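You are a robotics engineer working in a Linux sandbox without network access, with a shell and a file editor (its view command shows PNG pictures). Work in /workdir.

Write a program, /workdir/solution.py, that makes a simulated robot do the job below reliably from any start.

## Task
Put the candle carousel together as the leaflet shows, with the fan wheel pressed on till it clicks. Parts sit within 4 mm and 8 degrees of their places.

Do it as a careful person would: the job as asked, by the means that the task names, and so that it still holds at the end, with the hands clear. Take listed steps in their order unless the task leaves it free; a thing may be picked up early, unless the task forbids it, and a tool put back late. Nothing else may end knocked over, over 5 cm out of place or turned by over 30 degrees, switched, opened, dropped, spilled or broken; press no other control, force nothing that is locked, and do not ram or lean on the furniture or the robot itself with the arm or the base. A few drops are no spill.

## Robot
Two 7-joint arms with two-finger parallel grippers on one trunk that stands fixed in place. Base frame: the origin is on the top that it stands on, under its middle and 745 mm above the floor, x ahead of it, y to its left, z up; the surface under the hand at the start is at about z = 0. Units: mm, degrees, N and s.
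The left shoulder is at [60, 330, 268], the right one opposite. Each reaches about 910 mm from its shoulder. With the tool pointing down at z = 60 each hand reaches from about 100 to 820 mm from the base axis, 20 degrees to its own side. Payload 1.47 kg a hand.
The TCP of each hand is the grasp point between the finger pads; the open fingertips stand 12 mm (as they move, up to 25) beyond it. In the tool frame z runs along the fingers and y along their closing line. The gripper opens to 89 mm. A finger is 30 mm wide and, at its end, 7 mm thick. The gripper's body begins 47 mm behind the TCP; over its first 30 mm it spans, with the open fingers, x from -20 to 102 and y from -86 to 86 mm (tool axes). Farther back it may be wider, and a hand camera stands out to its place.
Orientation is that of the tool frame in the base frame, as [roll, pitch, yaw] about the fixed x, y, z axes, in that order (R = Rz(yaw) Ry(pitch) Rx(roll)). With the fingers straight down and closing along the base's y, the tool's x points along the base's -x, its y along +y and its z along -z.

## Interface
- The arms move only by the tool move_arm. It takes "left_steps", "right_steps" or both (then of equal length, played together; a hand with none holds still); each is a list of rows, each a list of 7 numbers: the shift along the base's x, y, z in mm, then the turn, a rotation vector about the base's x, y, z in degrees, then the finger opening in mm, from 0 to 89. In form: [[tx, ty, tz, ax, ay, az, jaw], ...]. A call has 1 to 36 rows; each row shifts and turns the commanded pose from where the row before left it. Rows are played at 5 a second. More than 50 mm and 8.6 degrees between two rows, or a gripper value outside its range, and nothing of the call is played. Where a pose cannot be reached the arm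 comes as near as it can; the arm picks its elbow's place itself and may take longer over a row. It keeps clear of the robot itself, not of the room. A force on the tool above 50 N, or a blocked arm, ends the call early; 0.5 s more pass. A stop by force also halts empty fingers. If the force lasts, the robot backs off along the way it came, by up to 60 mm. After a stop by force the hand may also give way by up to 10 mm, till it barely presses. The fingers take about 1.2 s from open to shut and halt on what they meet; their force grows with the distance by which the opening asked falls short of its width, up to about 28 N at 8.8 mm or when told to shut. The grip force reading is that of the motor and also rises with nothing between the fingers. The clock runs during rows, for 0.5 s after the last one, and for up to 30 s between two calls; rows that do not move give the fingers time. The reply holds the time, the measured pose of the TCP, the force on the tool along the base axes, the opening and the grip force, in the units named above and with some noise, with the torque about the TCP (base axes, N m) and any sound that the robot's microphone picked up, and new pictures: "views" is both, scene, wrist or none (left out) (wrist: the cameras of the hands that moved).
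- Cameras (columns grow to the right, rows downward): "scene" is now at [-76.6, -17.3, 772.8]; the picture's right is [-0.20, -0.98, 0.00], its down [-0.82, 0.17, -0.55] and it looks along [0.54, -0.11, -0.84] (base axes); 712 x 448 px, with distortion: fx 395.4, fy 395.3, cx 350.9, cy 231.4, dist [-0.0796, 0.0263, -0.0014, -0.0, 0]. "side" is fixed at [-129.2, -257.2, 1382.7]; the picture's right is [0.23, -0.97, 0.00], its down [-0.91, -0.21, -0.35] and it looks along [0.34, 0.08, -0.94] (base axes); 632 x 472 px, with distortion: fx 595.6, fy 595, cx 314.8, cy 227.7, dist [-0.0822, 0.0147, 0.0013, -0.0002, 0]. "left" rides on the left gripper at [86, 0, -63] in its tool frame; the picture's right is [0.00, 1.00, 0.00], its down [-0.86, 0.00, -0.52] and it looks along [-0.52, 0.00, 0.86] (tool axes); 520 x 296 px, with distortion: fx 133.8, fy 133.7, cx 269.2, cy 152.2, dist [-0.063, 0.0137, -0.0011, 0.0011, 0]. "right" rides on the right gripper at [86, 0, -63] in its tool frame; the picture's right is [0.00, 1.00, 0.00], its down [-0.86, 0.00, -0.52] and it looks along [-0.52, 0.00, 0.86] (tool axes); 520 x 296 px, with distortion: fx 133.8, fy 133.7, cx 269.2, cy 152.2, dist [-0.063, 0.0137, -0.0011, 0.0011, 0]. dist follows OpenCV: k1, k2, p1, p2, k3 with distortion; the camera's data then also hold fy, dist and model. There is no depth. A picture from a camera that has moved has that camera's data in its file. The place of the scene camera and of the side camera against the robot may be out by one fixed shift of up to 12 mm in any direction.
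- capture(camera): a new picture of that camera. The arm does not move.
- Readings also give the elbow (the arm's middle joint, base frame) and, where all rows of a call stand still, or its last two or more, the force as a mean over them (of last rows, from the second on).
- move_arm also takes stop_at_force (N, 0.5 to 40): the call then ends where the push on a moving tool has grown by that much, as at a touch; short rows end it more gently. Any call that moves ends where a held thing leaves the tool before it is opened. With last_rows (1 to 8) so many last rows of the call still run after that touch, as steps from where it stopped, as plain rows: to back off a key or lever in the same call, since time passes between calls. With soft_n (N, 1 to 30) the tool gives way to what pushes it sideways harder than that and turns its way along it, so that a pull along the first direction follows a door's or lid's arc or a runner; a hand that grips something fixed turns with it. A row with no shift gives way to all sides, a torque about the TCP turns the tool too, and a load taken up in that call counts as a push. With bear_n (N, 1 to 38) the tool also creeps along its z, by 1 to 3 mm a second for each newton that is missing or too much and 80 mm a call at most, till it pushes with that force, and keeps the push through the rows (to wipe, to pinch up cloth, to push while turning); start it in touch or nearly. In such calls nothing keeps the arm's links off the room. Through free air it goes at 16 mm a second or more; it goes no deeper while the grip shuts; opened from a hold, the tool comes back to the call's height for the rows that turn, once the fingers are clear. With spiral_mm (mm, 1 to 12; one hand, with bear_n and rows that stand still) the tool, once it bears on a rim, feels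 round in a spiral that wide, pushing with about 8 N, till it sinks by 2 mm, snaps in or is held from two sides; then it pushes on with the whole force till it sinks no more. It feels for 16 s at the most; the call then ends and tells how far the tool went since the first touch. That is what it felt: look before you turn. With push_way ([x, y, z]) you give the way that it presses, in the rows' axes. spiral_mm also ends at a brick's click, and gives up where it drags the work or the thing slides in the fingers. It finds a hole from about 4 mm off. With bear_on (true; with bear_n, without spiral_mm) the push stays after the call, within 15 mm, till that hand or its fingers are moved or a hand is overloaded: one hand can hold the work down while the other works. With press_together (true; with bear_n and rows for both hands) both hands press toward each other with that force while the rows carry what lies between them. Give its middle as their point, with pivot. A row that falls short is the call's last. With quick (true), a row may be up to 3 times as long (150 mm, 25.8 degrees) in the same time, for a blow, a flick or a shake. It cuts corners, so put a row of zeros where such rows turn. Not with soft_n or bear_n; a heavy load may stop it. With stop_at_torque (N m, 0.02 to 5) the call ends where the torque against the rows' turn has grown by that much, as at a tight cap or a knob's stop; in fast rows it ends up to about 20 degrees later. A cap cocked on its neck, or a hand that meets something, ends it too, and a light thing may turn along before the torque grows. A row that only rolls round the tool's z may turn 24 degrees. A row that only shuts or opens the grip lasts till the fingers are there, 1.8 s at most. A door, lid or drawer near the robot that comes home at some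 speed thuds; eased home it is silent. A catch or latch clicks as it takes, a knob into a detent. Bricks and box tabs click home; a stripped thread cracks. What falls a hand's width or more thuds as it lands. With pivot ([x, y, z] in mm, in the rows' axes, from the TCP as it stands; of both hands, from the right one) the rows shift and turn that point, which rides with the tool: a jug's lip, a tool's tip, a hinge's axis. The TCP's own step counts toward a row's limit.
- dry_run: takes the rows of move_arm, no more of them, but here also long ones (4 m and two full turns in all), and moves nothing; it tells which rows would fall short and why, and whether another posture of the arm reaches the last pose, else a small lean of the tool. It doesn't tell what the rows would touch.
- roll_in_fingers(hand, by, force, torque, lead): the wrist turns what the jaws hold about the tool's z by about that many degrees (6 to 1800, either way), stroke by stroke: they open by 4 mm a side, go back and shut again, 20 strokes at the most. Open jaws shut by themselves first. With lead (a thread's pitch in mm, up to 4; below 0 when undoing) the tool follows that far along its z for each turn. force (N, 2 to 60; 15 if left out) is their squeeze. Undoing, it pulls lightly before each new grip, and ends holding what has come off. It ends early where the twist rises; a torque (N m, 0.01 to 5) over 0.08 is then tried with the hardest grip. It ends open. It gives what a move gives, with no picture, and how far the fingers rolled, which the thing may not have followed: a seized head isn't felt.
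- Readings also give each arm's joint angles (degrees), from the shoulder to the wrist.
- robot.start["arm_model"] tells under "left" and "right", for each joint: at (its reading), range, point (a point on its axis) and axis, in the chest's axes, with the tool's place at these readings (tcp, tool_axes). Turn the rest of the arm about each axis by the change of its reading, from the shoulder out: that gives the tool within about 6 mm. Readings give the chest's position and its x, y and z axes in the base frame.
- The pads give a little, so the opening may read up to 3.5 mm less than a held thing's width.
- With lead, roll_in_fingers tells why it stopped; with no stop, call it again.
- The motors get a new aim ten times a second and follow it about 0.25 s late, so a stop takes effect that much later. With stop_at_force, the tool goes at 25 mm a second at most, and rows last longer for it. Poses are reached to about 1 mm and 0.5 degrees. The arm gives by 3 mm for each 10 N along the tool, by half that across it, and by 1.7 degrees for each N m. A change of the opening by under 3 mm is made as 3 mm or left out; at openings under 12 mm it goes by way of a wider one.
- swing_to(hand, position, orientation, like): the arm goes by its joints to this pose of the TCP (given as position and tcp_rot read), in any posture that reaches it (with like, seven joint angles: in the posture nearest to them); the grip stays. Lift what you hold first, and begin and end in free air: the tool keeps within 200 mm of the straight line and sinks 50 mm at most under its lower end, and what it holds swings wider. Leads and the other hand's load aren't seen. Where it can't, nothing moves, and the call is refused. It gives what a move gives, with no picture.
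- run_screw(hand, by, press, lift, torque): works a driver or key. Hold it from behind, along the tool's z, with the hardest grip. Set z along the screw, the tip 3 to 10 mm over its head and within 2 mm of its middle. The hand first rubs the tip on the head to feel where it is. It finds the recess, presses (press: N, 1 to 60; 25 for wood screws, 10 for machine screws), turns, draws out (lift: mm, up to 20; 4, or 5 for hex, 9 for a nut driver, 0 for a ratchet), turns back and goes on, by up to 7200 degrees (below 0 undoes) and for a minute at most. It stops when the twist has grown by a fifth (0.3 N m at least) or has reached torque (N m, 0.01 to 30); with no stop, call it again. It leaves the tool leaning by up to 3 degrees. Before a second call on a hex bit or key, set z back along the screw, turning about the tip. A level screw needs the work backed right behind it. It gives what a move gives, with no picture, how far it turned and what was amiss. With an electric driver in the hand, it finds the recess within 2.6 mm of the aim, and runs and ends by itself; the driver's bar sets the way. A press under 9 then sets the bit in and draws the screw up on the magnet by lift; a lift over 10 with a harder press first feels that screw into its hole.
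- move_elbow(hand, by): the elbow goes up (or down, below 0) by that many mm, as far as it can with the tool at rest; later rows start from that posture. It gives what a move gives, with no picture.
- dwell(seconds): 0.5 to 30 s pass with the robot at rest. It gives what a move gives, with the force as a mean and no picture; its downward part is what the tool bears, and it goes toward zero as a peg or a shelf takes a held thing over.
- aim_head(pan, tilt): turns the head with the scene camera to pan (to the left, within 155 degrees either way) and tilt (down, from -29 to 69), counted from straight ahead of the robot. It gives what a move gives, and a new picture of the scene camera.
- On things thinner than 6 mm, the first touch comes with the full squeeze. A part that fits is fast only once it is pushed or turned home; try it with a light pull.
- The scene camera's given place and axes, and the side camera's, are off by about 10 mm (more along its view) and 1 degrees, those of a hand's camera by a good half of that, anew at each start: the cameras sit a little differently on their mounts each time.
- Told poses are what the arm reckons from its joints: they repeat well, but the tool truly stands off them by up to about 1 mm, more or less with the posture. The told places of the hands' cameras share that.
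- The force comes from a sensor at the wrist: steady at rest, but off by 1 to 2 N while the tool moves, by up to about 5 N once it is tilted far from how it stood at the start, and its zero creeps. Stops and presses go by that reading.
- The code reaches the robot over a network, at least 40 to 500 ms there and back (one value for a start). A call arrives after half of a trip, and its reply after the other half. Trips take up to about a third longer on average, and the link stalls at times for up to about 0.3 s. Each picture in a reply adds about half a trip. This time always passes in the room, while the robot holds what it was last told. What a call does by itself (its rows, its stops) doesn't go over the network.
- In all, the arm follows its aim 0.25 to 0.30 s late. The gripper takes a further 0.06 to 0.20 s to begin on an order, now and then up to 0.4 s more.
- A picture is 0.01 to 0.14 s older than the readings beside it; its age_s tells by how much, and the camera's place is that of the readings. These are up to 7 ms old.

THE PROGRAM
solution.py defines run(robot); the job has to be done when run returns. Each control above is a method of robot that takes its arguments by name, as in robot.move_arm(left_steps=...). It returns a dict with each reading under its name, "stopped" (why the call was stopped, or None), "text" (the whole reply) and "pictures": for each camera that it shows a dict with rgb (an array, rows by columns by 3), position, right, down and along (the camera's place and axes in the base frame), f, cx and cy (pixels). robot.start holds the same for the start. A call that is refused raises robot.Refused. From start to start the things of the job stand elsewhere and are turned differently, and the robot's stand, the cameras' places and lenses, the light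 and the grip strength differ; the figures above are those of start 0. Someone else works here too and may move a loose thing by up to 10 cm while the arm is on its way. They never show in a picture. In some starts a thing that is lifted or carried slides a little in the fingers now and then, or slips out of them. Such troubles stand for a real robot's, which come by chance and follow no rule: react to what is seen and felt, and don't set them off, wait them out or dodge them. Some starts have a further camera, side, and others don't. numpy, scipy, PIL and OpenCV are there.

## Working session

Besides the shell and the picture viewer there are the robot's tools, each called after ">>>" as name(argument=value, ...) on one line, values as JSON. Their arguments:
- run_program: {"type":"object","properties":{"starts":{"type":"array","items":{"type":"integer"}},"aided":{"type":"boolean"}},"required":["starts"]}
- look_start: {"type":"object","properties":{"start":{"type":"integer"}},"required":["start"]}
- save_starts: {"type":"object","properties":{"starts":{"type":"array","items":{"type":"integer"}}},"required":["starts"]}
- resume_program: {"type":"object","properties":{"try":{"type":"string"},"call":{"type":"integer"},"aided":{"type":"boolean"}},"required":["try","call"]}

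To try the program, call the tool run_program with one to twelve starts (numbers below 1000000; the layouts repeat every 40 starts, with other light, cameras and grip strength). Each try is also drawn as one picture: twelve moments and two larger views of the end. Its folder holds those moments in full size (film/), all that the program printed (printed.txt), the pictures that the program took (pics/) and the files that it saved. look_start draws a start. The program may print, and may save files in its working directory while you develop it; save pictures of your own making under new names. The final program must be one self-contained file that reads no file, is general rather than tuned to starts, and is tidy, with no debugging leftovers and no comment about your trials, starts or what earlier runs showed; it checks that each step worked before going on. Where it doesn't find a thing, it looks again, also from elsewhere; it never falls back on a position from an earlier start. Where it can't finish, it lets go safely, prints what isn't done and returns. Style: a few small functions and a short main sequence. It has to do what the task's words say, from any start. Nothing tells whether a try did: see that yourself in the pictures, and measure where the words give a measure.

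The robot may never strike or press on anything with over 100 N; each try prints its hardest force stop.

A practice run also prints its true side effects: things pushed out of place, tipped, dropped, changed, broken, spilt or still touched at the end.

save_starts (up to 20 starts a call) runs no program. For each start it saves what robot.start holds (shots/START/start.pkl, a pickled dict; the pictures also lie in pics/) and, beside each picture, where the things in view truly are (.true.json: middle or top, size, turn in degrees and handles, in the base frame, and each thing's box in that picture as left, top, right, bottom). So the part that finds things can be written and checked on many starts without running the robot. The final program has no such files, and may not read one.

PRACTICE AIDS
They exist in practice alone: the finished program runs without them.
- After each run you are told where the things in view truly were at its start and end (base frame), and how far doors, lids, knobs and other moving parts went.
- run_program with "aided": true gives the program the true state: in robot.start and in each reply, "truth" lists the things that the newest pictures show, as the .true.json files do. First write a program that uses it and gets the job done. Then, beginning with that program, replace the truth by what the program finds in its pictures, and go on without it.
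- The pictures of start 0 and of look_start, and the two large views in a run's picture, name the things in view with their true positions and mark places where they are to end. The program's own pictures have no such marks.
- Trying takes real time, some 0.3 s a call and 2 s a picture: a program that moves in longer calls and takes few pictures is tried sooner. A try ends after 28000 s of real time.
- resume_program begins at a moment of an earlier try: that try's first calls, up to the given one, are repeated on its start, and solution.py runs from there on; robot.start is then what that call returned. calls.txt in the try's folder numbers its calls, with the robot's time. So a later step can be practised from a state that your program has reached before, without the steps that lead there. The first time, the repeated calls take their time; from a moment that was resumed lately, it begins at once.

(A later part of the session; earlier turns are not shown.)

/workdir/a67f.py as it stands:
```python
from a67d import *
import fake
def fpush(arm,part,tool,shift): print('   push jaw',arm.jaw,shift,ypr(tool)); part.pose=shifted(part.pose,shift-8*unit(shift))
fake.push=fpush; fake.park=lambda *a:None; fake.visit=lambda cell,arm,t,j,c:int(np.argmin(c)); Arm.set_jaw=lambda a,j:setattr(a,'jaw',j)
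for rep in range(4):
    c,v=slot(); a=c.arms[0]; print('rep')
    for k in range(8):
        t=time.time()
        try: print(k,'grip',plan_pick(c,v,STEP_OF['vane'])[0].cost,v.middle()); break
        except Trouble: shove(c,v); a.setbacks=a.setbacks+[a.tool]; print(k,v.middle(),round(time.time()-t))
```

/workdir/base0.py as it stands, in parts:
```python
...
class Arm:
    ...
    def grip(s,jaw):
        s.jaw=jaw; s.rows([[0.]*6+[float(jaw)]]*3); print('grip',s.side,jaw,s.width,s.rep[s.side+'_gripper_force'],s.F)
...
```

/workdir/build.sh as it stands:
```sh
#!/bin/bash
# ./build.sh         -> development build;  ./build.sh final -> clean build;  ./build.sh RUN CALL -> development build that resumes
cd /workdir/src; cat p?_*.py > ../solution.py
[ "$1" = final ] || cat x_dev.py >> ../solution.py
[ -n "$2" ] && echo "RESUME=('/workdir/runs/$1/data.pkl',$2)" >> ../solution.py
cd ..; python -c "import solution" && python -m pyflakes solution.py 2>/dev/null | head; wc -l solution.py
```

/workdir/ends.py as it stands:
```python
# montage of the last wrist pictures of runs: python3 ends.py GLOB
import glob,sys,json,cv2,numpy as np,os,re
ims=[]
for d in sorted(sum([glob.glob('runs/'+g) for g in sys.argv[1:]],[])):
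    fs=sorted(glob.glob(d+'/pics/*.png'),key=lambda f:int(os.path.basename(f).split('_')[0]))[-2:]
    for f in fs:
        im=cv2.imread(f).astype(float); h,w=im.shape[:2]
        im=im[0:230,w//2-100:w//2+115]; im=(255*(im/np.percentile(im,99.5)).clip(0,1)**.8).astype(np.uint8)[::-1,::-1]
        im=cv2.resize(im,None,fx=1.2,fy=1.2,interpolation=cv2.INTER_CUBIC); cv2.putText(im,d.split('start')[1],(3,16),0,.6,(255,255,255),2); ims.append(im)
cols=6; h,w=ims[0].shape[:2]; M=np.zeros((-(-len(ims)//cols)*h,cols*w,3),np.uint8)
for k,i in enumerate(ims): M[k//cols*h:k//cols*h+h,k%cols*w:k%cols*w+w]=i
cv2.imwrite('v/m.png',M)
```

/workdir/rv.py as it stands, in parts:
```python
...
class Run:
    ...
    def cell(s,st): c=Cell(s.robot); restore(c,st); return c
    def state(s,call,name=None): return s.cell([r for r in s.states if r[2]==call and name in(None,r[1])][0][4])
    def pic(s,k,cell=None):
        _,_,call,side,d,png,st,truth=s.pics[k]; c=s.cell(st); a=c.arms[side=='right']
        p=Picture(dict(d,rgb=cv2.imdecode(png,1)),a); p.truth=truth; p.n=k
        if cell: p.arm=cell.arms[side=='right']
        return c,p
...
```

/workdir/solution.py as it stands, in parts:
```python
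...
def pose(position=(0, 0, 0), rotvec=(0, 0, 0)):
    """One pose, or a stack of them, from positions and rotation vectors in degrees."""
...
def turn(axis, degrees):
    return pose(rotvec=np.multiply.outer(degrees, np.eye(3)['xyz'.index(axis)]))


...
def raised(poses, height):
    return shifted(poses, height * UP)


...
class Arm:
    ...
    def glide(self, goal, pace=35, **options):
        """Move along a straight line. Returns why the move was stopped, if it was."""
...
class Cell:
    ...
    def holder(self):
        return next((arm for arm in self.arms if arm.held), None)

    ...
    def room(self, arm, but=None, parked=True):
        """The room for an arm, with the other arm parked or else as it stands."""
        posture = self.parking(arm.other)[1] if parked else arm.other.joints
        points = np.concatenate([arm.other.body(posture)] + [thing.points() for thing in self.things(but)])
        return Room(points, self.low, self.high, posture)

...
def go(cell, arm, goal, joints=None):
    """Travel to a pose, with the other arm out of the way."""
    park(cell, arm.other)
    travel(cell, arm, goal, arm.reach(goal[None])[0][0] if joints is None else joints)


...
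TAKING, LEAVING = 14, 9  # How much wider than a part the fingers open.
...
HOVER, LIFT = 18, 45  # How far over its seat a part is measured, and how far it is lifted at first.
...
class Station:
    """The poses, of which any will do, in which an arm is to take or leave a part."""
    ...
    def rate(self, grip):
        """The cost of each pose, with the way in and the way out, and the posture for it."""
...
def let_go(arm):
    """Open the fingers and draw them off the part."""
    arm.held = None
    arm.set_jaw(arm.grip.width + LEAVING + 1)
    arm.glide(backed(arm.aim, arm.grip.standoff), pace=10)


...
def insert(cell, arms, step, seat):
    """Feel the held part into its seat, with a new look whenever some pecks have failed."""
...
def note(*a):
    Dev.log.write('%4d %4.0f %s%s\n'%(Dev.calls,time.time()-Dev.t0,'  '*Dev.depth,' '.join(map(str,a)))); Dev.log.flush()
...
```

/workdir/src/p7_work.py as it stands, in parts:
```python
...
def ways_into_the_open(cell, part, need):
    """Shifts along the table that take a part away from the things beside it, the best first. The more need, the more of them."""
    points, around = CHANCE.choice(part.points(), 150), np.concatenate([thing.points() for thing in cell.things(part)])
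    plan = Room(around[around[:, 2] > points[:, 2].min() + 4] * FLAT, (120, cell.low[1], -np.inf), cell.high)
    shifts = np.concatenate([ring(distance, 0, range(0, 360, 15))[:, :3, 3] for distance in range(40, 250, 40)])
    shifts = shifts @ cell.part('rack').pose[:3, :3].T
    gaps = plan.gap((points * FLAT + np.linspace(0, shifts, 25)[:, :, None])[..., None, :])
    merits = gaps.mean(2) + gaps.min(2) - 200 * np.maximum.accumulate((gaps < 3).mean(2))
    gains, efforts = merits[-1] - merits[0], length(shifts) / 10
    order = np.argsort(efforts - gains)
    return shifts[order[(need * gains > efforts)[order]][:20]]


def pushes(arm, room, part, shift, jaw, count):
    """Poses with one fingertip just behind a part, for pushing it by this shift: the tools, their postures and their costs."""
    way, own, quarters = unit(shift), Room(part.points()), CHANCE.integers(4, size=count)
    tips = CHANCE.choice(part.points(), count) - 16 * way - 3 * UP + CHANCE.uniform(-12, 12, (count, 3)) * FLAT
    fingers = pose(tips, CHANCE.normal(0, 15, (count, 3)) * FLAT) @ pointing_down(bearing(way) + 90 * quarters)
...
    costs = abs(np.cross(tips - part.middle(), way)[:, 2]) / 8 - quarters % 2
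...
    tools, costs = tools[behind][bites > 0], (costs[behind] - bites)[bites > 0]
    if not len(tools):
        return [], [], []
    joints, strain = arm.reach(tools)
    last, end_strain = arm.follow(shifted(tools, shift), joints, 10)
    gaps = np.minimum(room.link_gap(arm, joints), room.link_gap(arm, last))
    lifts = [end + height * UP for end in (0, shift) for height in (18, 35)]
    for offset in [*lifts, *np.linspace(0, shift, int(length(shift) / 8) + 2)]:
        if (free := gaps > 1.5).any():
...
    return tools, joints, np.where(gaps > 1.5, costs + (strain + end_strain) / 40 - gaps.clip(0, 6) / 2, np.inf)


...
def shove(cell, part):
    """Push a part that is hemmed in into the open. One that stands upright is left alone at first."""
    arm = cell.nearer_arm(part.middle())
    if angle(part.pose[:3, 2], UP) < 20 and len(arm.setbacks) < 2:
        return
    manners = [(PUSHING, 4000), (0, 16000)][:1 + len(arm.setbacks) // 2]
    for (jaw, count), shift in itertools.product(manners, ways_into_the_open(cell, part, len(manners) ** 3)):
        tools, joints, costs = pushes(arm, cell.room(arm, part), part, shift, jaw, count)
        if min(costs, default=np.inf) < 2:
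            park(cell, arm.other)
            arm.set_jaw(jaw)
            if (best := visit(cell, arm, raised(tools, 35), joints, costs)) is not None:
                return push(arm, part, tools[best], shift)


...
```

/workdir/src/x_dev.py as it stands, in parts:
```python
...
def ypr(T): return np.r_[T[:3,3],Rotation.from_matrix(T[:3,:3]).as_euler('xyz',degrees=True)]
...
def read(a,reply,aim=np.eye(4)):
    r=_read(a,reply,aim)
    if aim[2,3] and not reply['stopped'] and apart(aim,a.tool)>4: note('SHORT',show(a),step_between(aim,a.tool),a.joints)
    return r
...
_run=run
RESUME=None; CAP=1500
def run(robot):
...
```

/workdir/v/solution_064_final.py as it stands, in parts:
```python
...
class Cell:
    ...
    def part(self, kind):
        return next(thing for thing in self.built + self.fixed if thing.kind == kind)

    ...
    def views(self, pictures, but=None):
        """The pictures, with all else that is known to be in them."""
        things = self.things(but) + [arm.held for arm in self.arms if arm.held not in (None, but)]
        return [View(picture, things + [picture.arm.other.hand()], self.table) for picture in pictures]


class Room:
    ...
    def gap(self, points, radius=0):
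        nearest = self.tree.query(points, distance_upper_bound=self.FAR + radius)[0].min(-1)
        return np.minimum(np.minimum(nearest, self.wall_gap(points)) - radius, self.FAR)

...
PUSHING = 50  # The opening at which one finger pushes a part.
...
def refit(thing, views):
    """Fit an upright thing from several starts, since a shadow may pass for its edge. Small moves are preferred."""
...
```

View /workdir/runs/068_start357/film.png

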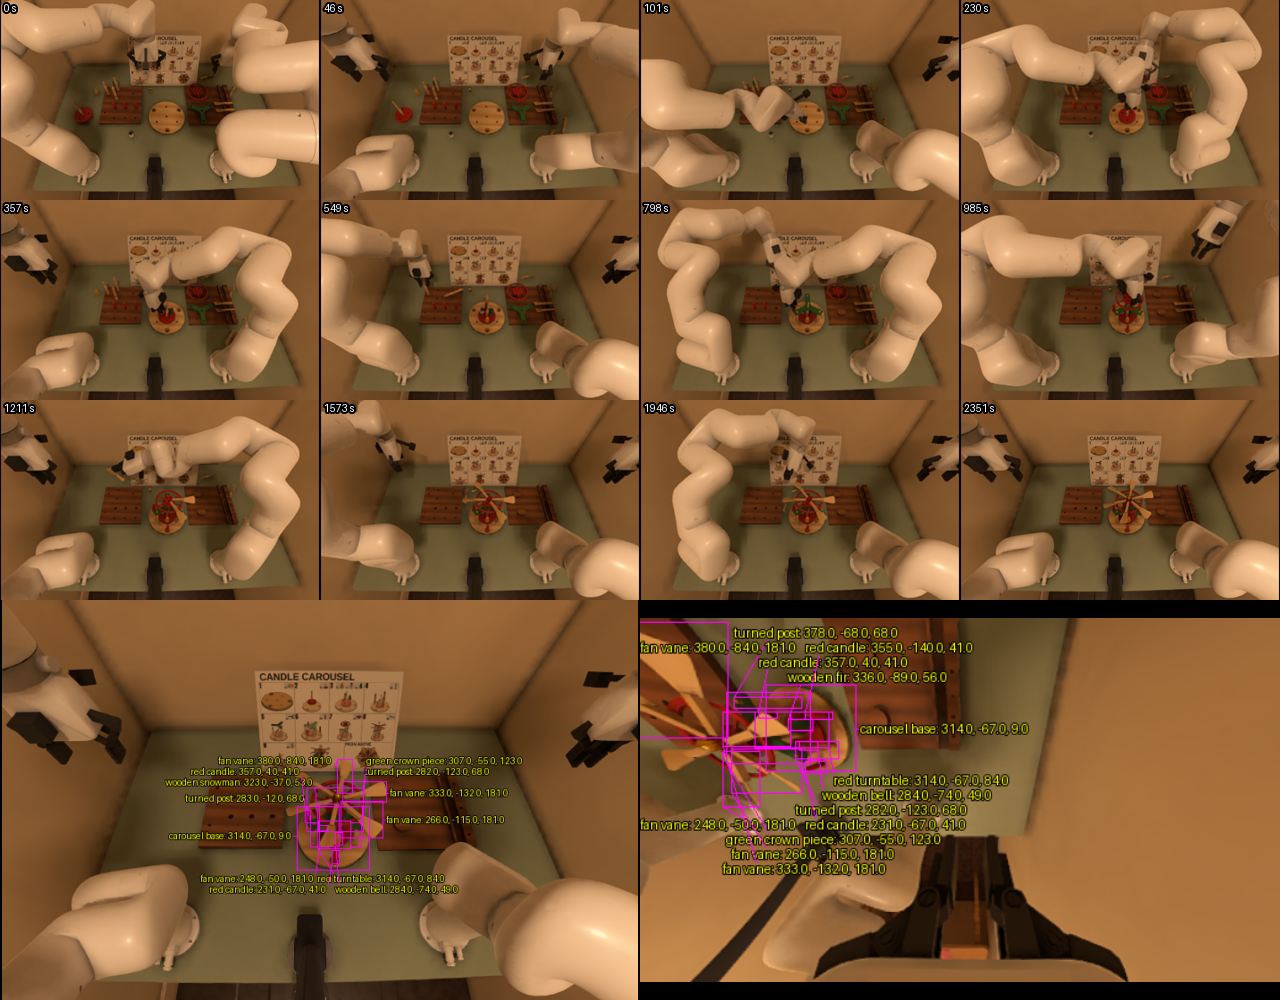

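```bash
cd /workdir; export OMP_NUM_THREADS=1
grep -E "hover . vane|plan_pick vane" runs/067_start357/trace.txt | cut -c1-170
python3 - <<'E'
s=open('src/p7_work.py').read()
s=s.replace("[:1 + len(arm.setbacks) // 2]","[:1 + len(arm.setbacks) // 3]")
open('src/p7_work.py','w').write(s)
E
python3 - <<'E'
from rv import *
R=Run('068_start357')
for r in [x for x in R.calls if x[2]=='move_arm' and x[3].get('stop_at_force')==6]:
    rows=np.array(r[3]['left_steps']); print(r[1],rows[:,:3].sum(0),rows[0,6],r[5] and r[5][:40])
for k in (1,2,3):
    c,p=R.pic(k); w=c.part('wheel'); print(k,refit(w,c.views([p],w))[1],ypr(refit(w,c.views([p],w))[0]))
E
```

```text
 510  509     plan_pick vane[ 344.  -450.6   17.8   -0.    -0.    90.1] s0.87 vane -> cost 5.6 w10 tip[22.   0.  12.5] z[ 0.  0. -1.] lean 0 R
 519  516   hover R vane
 543  544     plan_pick vane[ 387.4 -450.1   17.2   -0.    -0.    90.1] s0.91 vane -> cost 5.6 w10 tip[22.   0.  12.5] z[ 0.  0. -1.] lean 0 R
 552  550   hover R vane
 581  584     plan_pick vane[ 234.  -420.     2.9  -75.3   -3.4  138.1] s0.70 vane -> cost 8.8 w2 tip[84.5 -2.6 14.5] z[0.2 0.9 0.5] lean 35 R
 592  593   hover R vane
 608  610   hover L vane
 638  646     plan_pick vane[ 587.6 -315.2    3.7  -75.8   -3.1  -73. ] s0.77 vane -> cost 7.0 w14 tip[56.   6.7 16. ] z[-0.2  1.  -0. ] lean 7 R
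 649  656   hover R vane
 665  674   hover L vane
 690  710     plan_pick vane[ 304.6 -512.6    5.2  -76.9   -2.8  152.7] s0.70 vane -> cost 8.9 w2 tip[85.  -2.6 14.5] z[0.  0.9 0.5] lean 31 R
 700  718   hover R vane
 716  735   hover L vane
 745  769     plan_pick vane[ 544.5 -517.1    5.7  -85.3   -5.5  143.9] s0.83 vane -> cost 10.6 w14 tip[57.  5. 16.] z[ 0.  1. -0.] lean 9 R
 754  777   hover R vane
 772  798   hover L vane
920 [-40.   -0.1  -0. ] 50.0 None
950 [-38.6 -10.4  -0. ] 50.0 None
1 0.0 [314.1 -67.  178.    0.    0.   30.3]
2 0.43237038792277854 [311.4 -70.7 178.    0.    0.   39.3]
3 0.29678684732517197 [319.1 -63.3 178.    0.    0.   31.3]
```

```bash
cd /workdir; export OMP_NUM_THREADS=1; ./build.sh 067_start357 519; cat >> solution.py <<'E'
_build=build
def build(cell,steps,first=[1]):
    if first:
        first.pop(); arm=cell.holder(); room=cell.room(arm)
        frames=np.array([pose((534,133,h))@turn('z',-90)@pose((0,0,16))@turn('x',r)@pose((0,0,-16)) for h in range(4,40,2) for r in range(-25,26,5)])
        costs,joints=Station(arm,room,frames,LEAVING,LIFT,lambda t:frames[:,2,3]/5).rate(arm.grip)
        if not np.isfinite(costs).any():
            frames=frames[frames[:,2,3]>16]; costs,joints=Station(arm,room,frames,LEAVING,LIFT,lambda t:frames[:,2,3]/5).rate(arm.grip)
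        k=costs.argmin(); note('stage',costs[k],ypr(frames[k])); go(cell,arm,raised(frames[k]@arm.grip.tool,LIFT),joints[k])
        arm.glide(frames[k]@arm.grip.tool,pace=3,stop_at_force=3); part=arm.held; let_go(arm); part.pose=pose((534,133,0))@turn('z',-90)
        cell.loose.remove(part); cell.loose.insert(0,part)
    return _build(cell,steps)
E
python3 - <<'E'
from rv import *
R=Run('067_start357'); cell=R.state(519,'hover'); arm=cell.holder(); room=cell.room(arm)
frames=np.array([pose((534,133,h))@turn('z',-90)@pose((0,0,16))@turn('x',r)@pose((0,0,-16)) for h in range(4,40,2) for r in range(-25,26,5)])
for lo in (0,10,16):
    f=frames[frames[:,2,3]>lo]; costs,joints=Station(arm,room,f,LEAVING,LIFT,lambda t:f[:,2,3]/5).rate(arm.grip); k=costs.argmin(); print(costs[k],ypr(f[k]))
E
```

```text
2017 solution.py
inf [527.2 133.    5.5 -25.    0.  -90. ]
4.092037644541492 [536.8 133.   16.2  10.    0.  -90. ]
4.092037644541492 [536.8 133.   16.2  10.    0.  -90. ]
```

>>> resume_program(try="067_start357", call=519)

```text
start 357: the program ran to its end; ended at 2243 s after 537 calls; force stops 0; side effects: none; picture: runs/069_start357/film.png
truly, at the start (base frame, mm): carousel base middle [314.0, -67.0, 9.0], turned -90.0 degrees; red turntable middle [326.0, 400.0, 80.0], turned 10.0 degrees; wooden fir middle [553.0, 254.0, 31.0], turned 160.0 degrees; wooden snowman middle [206.0, 121.0, 28.0], turned -172.0 degrees; wooden bell middle [487.0, 357.0, 25.0], turned -20.0 degrees; turned post middle [500.0, 225.0, 71.0], turned -90.0 degrees; red candle middle [368.0, 105.0, 41.0], turned -90.0 degrees; turned post middle [470.0, 280.0, 71.0], turned -90.0 degrees; red candle middle [368.0, 165.0, 41.0], turned -90.0 degrees; turned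 post middle [435.0, 225.0, 71.0], turned -90.0 degrees; red candle middle [368.0, 225.0, 41.0], turned -90.0 degrees; green crown piece middle [347.0, -253.0, 31.0], turned -30.0 degrees; fan vane middle [257.0, -502.0, 9.0], turned 152.0 degrees; fan vane middle [344.0, -402.0, 29.0], turned 90.0 degrees; fan vane middle [388.0, -402.0, 29.0], turned 90.0 degrees; fan vane middle [191.0, -398.0, 9.0], turned 138.0 degrees
truly, at the end (base frame, mm): carousel base middle [314.0, -67.0, 9.0], turned -90.0 degrees; red turntable middle [315.0, -67.0, 84.0], turned -91.0 degrees; wooden fir middle [330.0, -94.0, 56.0], turned 106.0 degrees; wooden snowman middle [331.0, -40.0, 53.0], turned -176.0 degrees; wooden bell middle [284.0, -67.0, 49.0], turned 171.0 degrees; turned post middle [282.0, -122.0, 68.0], turned -146.0 degrees; red candle middle [355.0, -139.0, 41.0], turned -67.0 degrees; turned post middle [283.0, -11.0, 68.0], turned -43.0 degrees; red candle middle [356.0, 5.0, 41.0], turned -97.0 degrees; turned post middle [378.0, -68.0, 68.0], turned -152.0 degrees; red candle middle [231.0, -67.0, 41.0], turned 143.0 degrees; green crown piece middle [307.0, -55.0, 123.0], turned 30.0 degrees; fan vane middle [314.0, 1.0, 181.0], turned 90.0 degrees; fan vane middle [374.0, -101.0, 181.0], turned -30.0 degrees; fan vane middle [256.0, -101.0, 181.0], turned -150.0 degrees; fan vane middle [256.0, -33.0, 181.0], turned 150.0 degrees
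Trouble: there is no room to grip the vane
Trouble: there is no room to grip the vane
Trouble: there is no room to grip the vane
Trouble: there is no room to grip the vane
Trouble: there is no room to grip the vane
Trouble: there is no room to grip the vane
Trouble: there is no room to grip the vane
Trouble: there is no room to grip the vane
Trouble: there is no room to grip the vane
Trouble: there is no room to grip the vane
Trouble: no free way for the left hand
Trouble: there is no room to grip the vane
The carousel is complete.
calls 1056 pics 101 real 1061 cpu 410 built 19
```

```bash
cd /workdir; export OMP_NUM_THREADS=1; grep -E "stage|push|leant|stopped|plan_pick|^.{10}mount|^.{10}   -> vane|SHORT|thud|!! mount" runs/069_start357/trace.txt | cut -c1-170 | head -75; python3 - <<'E'
from rv import *
R=Run('069_start357')
for r in [x for x in R.calls if x[2]=='move_arm' and x[3].get('stop_at_force')==6]:
    rows=np.array(r[3].get('left_steps') or r[3]['right_steps']); print(r[1],rows[:,:3].sum(0),rows[0,6],r[5] and r[5][:40])
for k in (1,max(R.pics)):
    c,p=R.pic(k); print([(t.kind,ypr(t.pose)) for t in c.fixed[1:3]])
E
python3 ends.py '068_*' '069_*'
```

```text
 519    0 stage 4.0914587856648446 [536.8 133.   16.2  10.    0.  -90. ]
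 526    9 mount vane
 535   19    -> vane[537.9 128.9   1.6 -16.7   7.  -99.1] s0.49
 535   24     !! plan_pick there is no room to grip the vane
 535   24   !! mount there is no room to grip the vane
 535   24 mount vane
 542   31    -> vane[ 388.2 -450.4   17.8   -0.    -0.    90.4] s0.90
 542   32     plan_pick vane[ 388.2 -450.4   17.8   -0.    -0.    90.4] s0.90 vane -> cost 5.2 w10 tip[22.   0.  12.5] z[ 0.  0. -1.] lean 0 R
 568   65 mount vane
 577   72    -> vane[ 234.5 -421.2    4.4  -75.8   -3.7  137.7] s0.83
 577   75     plan_pick vane[ 234.5 -421.2    4.4  -75.8   -3.7  137.7] s0.83 vane -> cost 8.1 w2 tip[85.  -2.6 14.5] z[0.  0.9 0.5] lean 44 R
 614  117     stopped: move_arm stopped in row 10 (left hand): the force on the tool changed by as much as was asked; the commanded pose now lies on the row's line, as fa
 617  123     stopped: move_arm stopped in row 23 (left hand): the force on the tool changed by as much as was asked; the commanded pose now lies on the row's line, as fa
 621  127 mount vane
 635  138    -> vane[ 587.4 -315.9    3.6  -77.1   -5.9  -73.1] s0.85
 635  141     plan_pick vane[ 587.4 -315.9    3.6  -77.1   -5.9  -73.1] s0.85 vane -> cost 7.0 w14 tip[56.   6.7 16. ] z[-0.2  1.  -0. ] lean 4 R
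 669  185     stopped: move_arm stopped in row 10 (left hand): the force on the tool changed by as much as was asked; the commanded pose now lies on the row's line, as fa
 672  193     stopped: move_arm stopped in row 25 (left hand): the force on the tool changed by as much as was asked; the commanded pose now lies on the row's line, as fa
 676  197 mount vane
 684  205    -> vane[ 304.3 -512.9    3.6  -77.1   -4.3  152.7] s0.75
 684  210     plan_pick vane[ 304.3 -512.9    3.6  -77.1   -4.3  152.7] s0.75 vane -> cost 9.3 w2 tip[85.  -2.6 14.5] z[0.  0.9 0.5] lean 31 R
 719  255     stopped: move_arm stopped in row 10 (left hand): the force on the tool changed by as much as was asked; the commanded pose now lies on the row's line, as fa
 722  263     stopped: move_arm stopped in row 24 (left hand): the force on the tool changed by as much as was asked; the commanded pose now lies on the row's line, as fa
 726  267 mount vane
 737  275    -> vane[ 544.7 -517.2    5.4  -85.1   -5.4  143.9] s0.84
 737  279     plan_pick vane[ 544.7 -517.2    5.4  -85.1   -5.4  143.9] s0.84 vane -> cost 10.7 w14 tip[57.  5. 16.] z[ 0.  1. -0.] lean 9 R
 774  325     stopped: move_arm stopped in row 10 (left hand): the force on the tool changed by as much as was asked; the commanded pose now lies on the row's line, as fa
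 777  332     stopped: move_arm stopped in row 25 (left hand): the force on the tool changed by as much as was asked; the commanded pose now lies on the row's line, as fa
 781  336 mount vane
 792  347    -> vane[537.7 128.5   1.6 -16.5   7.2 -98.9] s0.41
 792  352     !! plan_pick there is no room to grip the vane
 792  352   !! mount there is no room to grip the vane
 792  352 mount vane
 800  364    -> vane[537.9 129.    1.7 -17.    7.  -99.2] s0.45
 800  369     !! plan_pick there is no room to grip the vane
 800  369   !! mount there is no room to grip the vane
 800  369 mount vane
 809  383    -> vane[537.3 128.4   1.8 -18.5   7.5 -99. ] s0.50
 809  389     !! plan_pick there is no room to grip the vane
 809  395   !! mount there is no room to grip the vane
 809  395 mount vane
 819  411    -> vane[537.9 128.8   1.6 -16.8   6.9 -99. ] s0.53
 819  416     !! plan_pick there is no room to grip the vane
 819  455   !! mount there is no room to grip the vane
 819  455 mount vane
 827  476    -> vane[537.7 128.8   1.2 -17.4   6.9 -99.2] s0.45
 827  482     !! plan_pick there is no room to grip the vane
 827  512   !! mount there is no room to grip the vane
 827  512 mount vane
 835  533    -> vane[538.  129.1   1.9 -16.8   7.4 -99.1] s0.46
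 835  540     !! plan_pick there is no room to grip the vane
 839  581       push L vane[538.  129.1   1.9 -16.8   7.4 -99.1] s0.46 [ 541.4  153.2   44.7 -170.2   14.6 -104. ]
 842  584   !! mount there is no room to grip the vane
 842  584 mount vane
 889  646    -> vane[ 532.9  107.9    1.7  -34.4    7.1 -101.8] s0.59
 889  652     !! plan_pick there is no room to grip the vane
 892  699       push L vane[ 532.9  107.9    1.7  -34.4    7.1 -101.8] s0.59 [ 533.6  138.2   30.9 -169.5   -3.4  -90.6]
 893  701         stopped: move_arm stopped in row 11 (left hand): the force on the tool changed by as much as was asked; the commanded pose now lies on the row's line, a
 894  701   !! mount there is no room to grip the vane
 894  701 mount vane
 902  710    -> vane[ 532.8  107.7    1.6  -35.1    7.1 -102. ] s0.57
 902  716     !! plan_pick there is no room to grip the vane
 905  746       push L vane[ 532.8  107.7    1.6  -35.1    7.1 -102. ] s0.57 [537.2 133.1  39.3 171.4  -1.7  89.8]
 908  749   !! mount there is no room to grip the vane
 908  749 mount vane
 917  761    -> vane[ 534.2   75.5    0.8  -33.5    6.9 -105.5] s0.65
 917  768     !! plan_pick there is no room to grip the vane
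 917  806   !! mount there is no room to grip the vane
 917  806 mount vane
 925  826    -> vane[ 533.9   75.3    1.8  -34.1    7.1 -105.5] s0.65
 925  834     plan_pick vane[ 533.9   75.3    1.8  -34.1    7.1 -105.5] s0.65 vane -> cost 15.1 w12 tip[31.1  0.1 16. ] z[ 0.2  1.  -0. ] lean 32 L
 928  875       push L vane[ 533.9   75.3    1.8  -34.1    7.1 -105.5] s0.65 [ 539.4   92.8   44.3 -172.6   11.5 -104.6]
 931  879   !! mount no free way for the left hand
 931  879 mount vane
 939  886    -> vane[ 527.6   39.8    1.9  -34.5    7.4 -107.8] s0.74
841 [-10.6 -38.6  -0. ] 0.0 None
907 [ -0.2 -40.   -0. ] 0.0 None
930 [-10.6 -38.6  -0. ] 0.0 None
945 [ -0.4 -80.   -0. ] 50.0 None
[('rack', array([ 409.5, -451.4,   -0. ,    0. ,   -0. ,    0.1])), ('tray', array([399.4, 189.4,  -0. ,  -0. ,   0. ,   0. ]))]
[('rack', array([ 408.4, -450.7,   -0. ,    0. ,   -0. ,   -0.3])), ('tray', array([398.8, 190. ,  -0. ,  -0. ,   0. ,   0.1]))]
```

View /workdir/v/m.png

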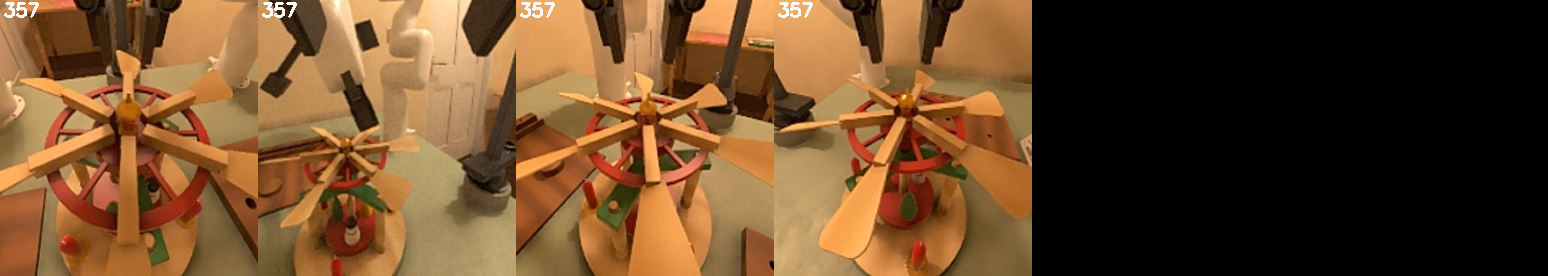

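```bash
cd /workdir; export OMP_NUM_THREADS=1; python3 - <<'E'
s=open('src/p7_work.py').read()
s=s.replace('''    """Shifts along the table that take a part away from the things beside it, the best first. The more need, the more of them."""
''','''    """Shifts that take a part away from the things beside it, the best first. With more need, smaller gains will do."""
''')
s=s.replace('''def pushes(arm, room, part, shift, jaw, count):
    """Poses with one fingertip just behind a part, for pushing it by this shift: the tools, their postures and their costs."""
''','''def pushes(arm, room, part, shift, jaw):
    """Poses with one fingertip just behind a part, for pushing it by this shift: the tools, their postures and their costs."""
    count = 4000 if jaw else 16000
''')
s=s.replace('''    """Push a part that is hemmed in into the open. One that stands upright is left alone at first."""
''','''    """Push a part that is hemmed in into the open. One that stands upright is left alone at first.

    After several setbacks shut fingers are tried too, since they fit into a narrow gap.
    """
''')
s=s.replace('''    manners = [(PUSHING, 4000), (0, 16000)][:1 + len(arm.setbacks) // 3]
    for (jaw, count), shift in itertools.product(manners, ways_into_the_open(cell, part, len(manners) ** 3)):
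        tools, joints, costs = pushes(arm, cell.room(arm, part), part, shift, jaw, count)
''','''    jaws, need = ([PUSHING], 1) if len(arm.setbacks) < 3 else ([PUSHING, 0], 8)
    for jaw, shift in itertools.product(jaws, ways_into_the_open(cell, part, need)):
        tools, joints, costs = pushes(arm, cell.room(arm, part), part, shift, jaw)
''')
open('src/p7_work.py','w').write(s)
E
sed -i 's/^RESUME=None; CAP=1500/RESUME=None; CAP=2400/' src/x_dev.py
./build.sh final; diff v/solution_064_final.py solution.py; awk 'length>131' solution.py | wc -l; grep -nE "open\(|pickle|truth|import " solution.py; cp solution.py v/solution_070_final.py; cp -r src v/src_070
timeout 100 python3 -u a67f.py | head -7
```

```text
1912 solution.py
1581,1582c1581,1582
< def ways_into_the_open(cell, part):
<     """Shifts along the table that take a part away from the things beside it, the best first."""
---
> def ways_into_the_open(cell, part, need):
>     """Shifts that take a part away from the things beside it, the best first. With more need, smaller gains will do."""
1589,1590c1589,1591
<     gains = merits[-1] - merits[0] - length(shifts) / 10
<     return shifts[np.argsort(-gains)[:min(20, (gains > 0).sum())]]
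---
>     gains, efforts = merits[-1] - merits[0], length(shifts) / 10
>     order = np.argsort(efforts - gains)
>     return shifts[order[(need * gains > efforts)[order]][:20]]
1593c1594
< def pushes(arm, room, part, shift, count=4000):
---
> def pushes(arm, room, part, shift, jaw):
1594a1596
>     count = 4000 if jaw else 16000
1598c1600
<     tools = fingers @ pose((0, CHANCE.choice([-1, 1]) * (PUSHING / 2 + 3), -tip_reach(PUSHING)))
---
>     tools = fingers @ pose((0, CHANCE.choice([-1, 1]) * (jaw / 2 + 3), -tip_reach(jaw)))
1600,1601c1602,1603
<     behind = (placed(tools, hand_corners(PUSHING))[..., 2].min(1) > 2) & (own.hand_gap(tools, PUSHING) > 3)
<     bites = sum(own.hand_gap(shifted(tools[behind], 12 * way + height * UP), PUSHING) == 0 for height in (2.5, 5, 8))
---
>     behind = (placed(tools, hand_corners(jaw))[..., 2].min(1) > 2) & (own.hand_gap(tools, jaw) > 3)
>     bites = sum(own.hand_gap(shifted(tools[behind], 12 * way + height * UP), jaw) == 0 for height in (2.5, 5, 8))
1611c1613
<             gaps[free] = np.minimum(gaps[free], room.hand_gap(shifted(tools[free], offset), PUSHING) - 3 * (offset[2] > 1))
---
>             gaps[free] = np.minimum(gaps[free], room.hand_gap(shifted(tools[free], offset), jaw) - 3 * (offset[2] > 1))
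1626c1628,1631
<     """Push a part that is hemmed in into the open. One that stands upright is left alone at first."""
---
>     """Push a part that is hemmed in into the open. One that stands upright is left alone at first.
> 
>     After several setbacks shut fingers are tried too, since they fit into a narrow gap.
>     """
1630,1631c1635,1637
<     for shift in ways_into_the_open(cell, part):
<         tools, joints, costs = pushes(arm, cell.room(arm, part), part, shift)
---
>     jaws, need = ([PUSHING], 1) if len(arm.setbacks) < 3 else ([PUSHING, 0], 8)
>     for jaw, shift in itertools.product(jaws, ways_into_the_open(cell, part, need)):
>         tools, joints, costs = pushes(arm, cell.room(arm, part), part, shift, jaw)
1634c1640
<             arm.set_jaw(PUSHING)
---
>             arm.set_jaw(jaw)
0
8:import collections
9:import functools
10:import itertools
12:import cv2
13:import numpy as np
14:from scipy.linalg import block_diag
15:from scipy.spatial import cKDTree
16:from scipy.spatial.distance import cdist
17:from scipy.spatial.transform import Rotation
1581:def ways_into_the_open(cell, part, need):
1636:    for jaw, shift in itertools.product(jaws, ways_into_the_open(cell, part, need)):
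rep
0 [534.   85.2  12.6] 6
1 [534.   85.2  12.6] 5
2 [534.   85.2  12.6] 6
3 [534.   85.2  12.6] 11
   push jaw 0 [  0.2 -80.   -0. ] [535.7 151.3  44.5 162.2 -15.2  92.5]
4 [534.1  13.2  12.6] 19
Traceback (most recent call last):
  File "/workdir/a67f.py", line 9, in <module>
    try: print(k,'grip',plan_pick(c,v,STEP_OF['vane'])[0].cost,v.middle()); break
                        ~~~~~~~~~^^^^^^^^^^^^^^^^^^^^^
  File "<string>", line 1268, in plan_pick
fake.Trouble: there is no room to grip the vane

During handling of the above exception, another exception occurred:

Traceback (most recent call last):
  File "/workdir/a67f.py", line 10, in <module>
    except Trouble: shove(c,v); a.setbacks=a.setbacks+[a.tool]; print(k,v.middle(),round(time.time()-t))
                    ~~~~~^^^^^
  File "<string>", line 1642, in shove
  File "/workdir/a67f.py", line 3, in fpush
    def fpush(arm,part,tool,shift): print('   push jaw',arm.jaw,shift,ypr(tool)); part.pose=shifted(part.pose,shift-8*unit(shift))
                                    ~~~~~^^^^^^^^^^^^^^^^^^^^^^^^^^^^^^^^^^^^^^^
BrokenPipeError: [Errno 32] Broken pipe
```

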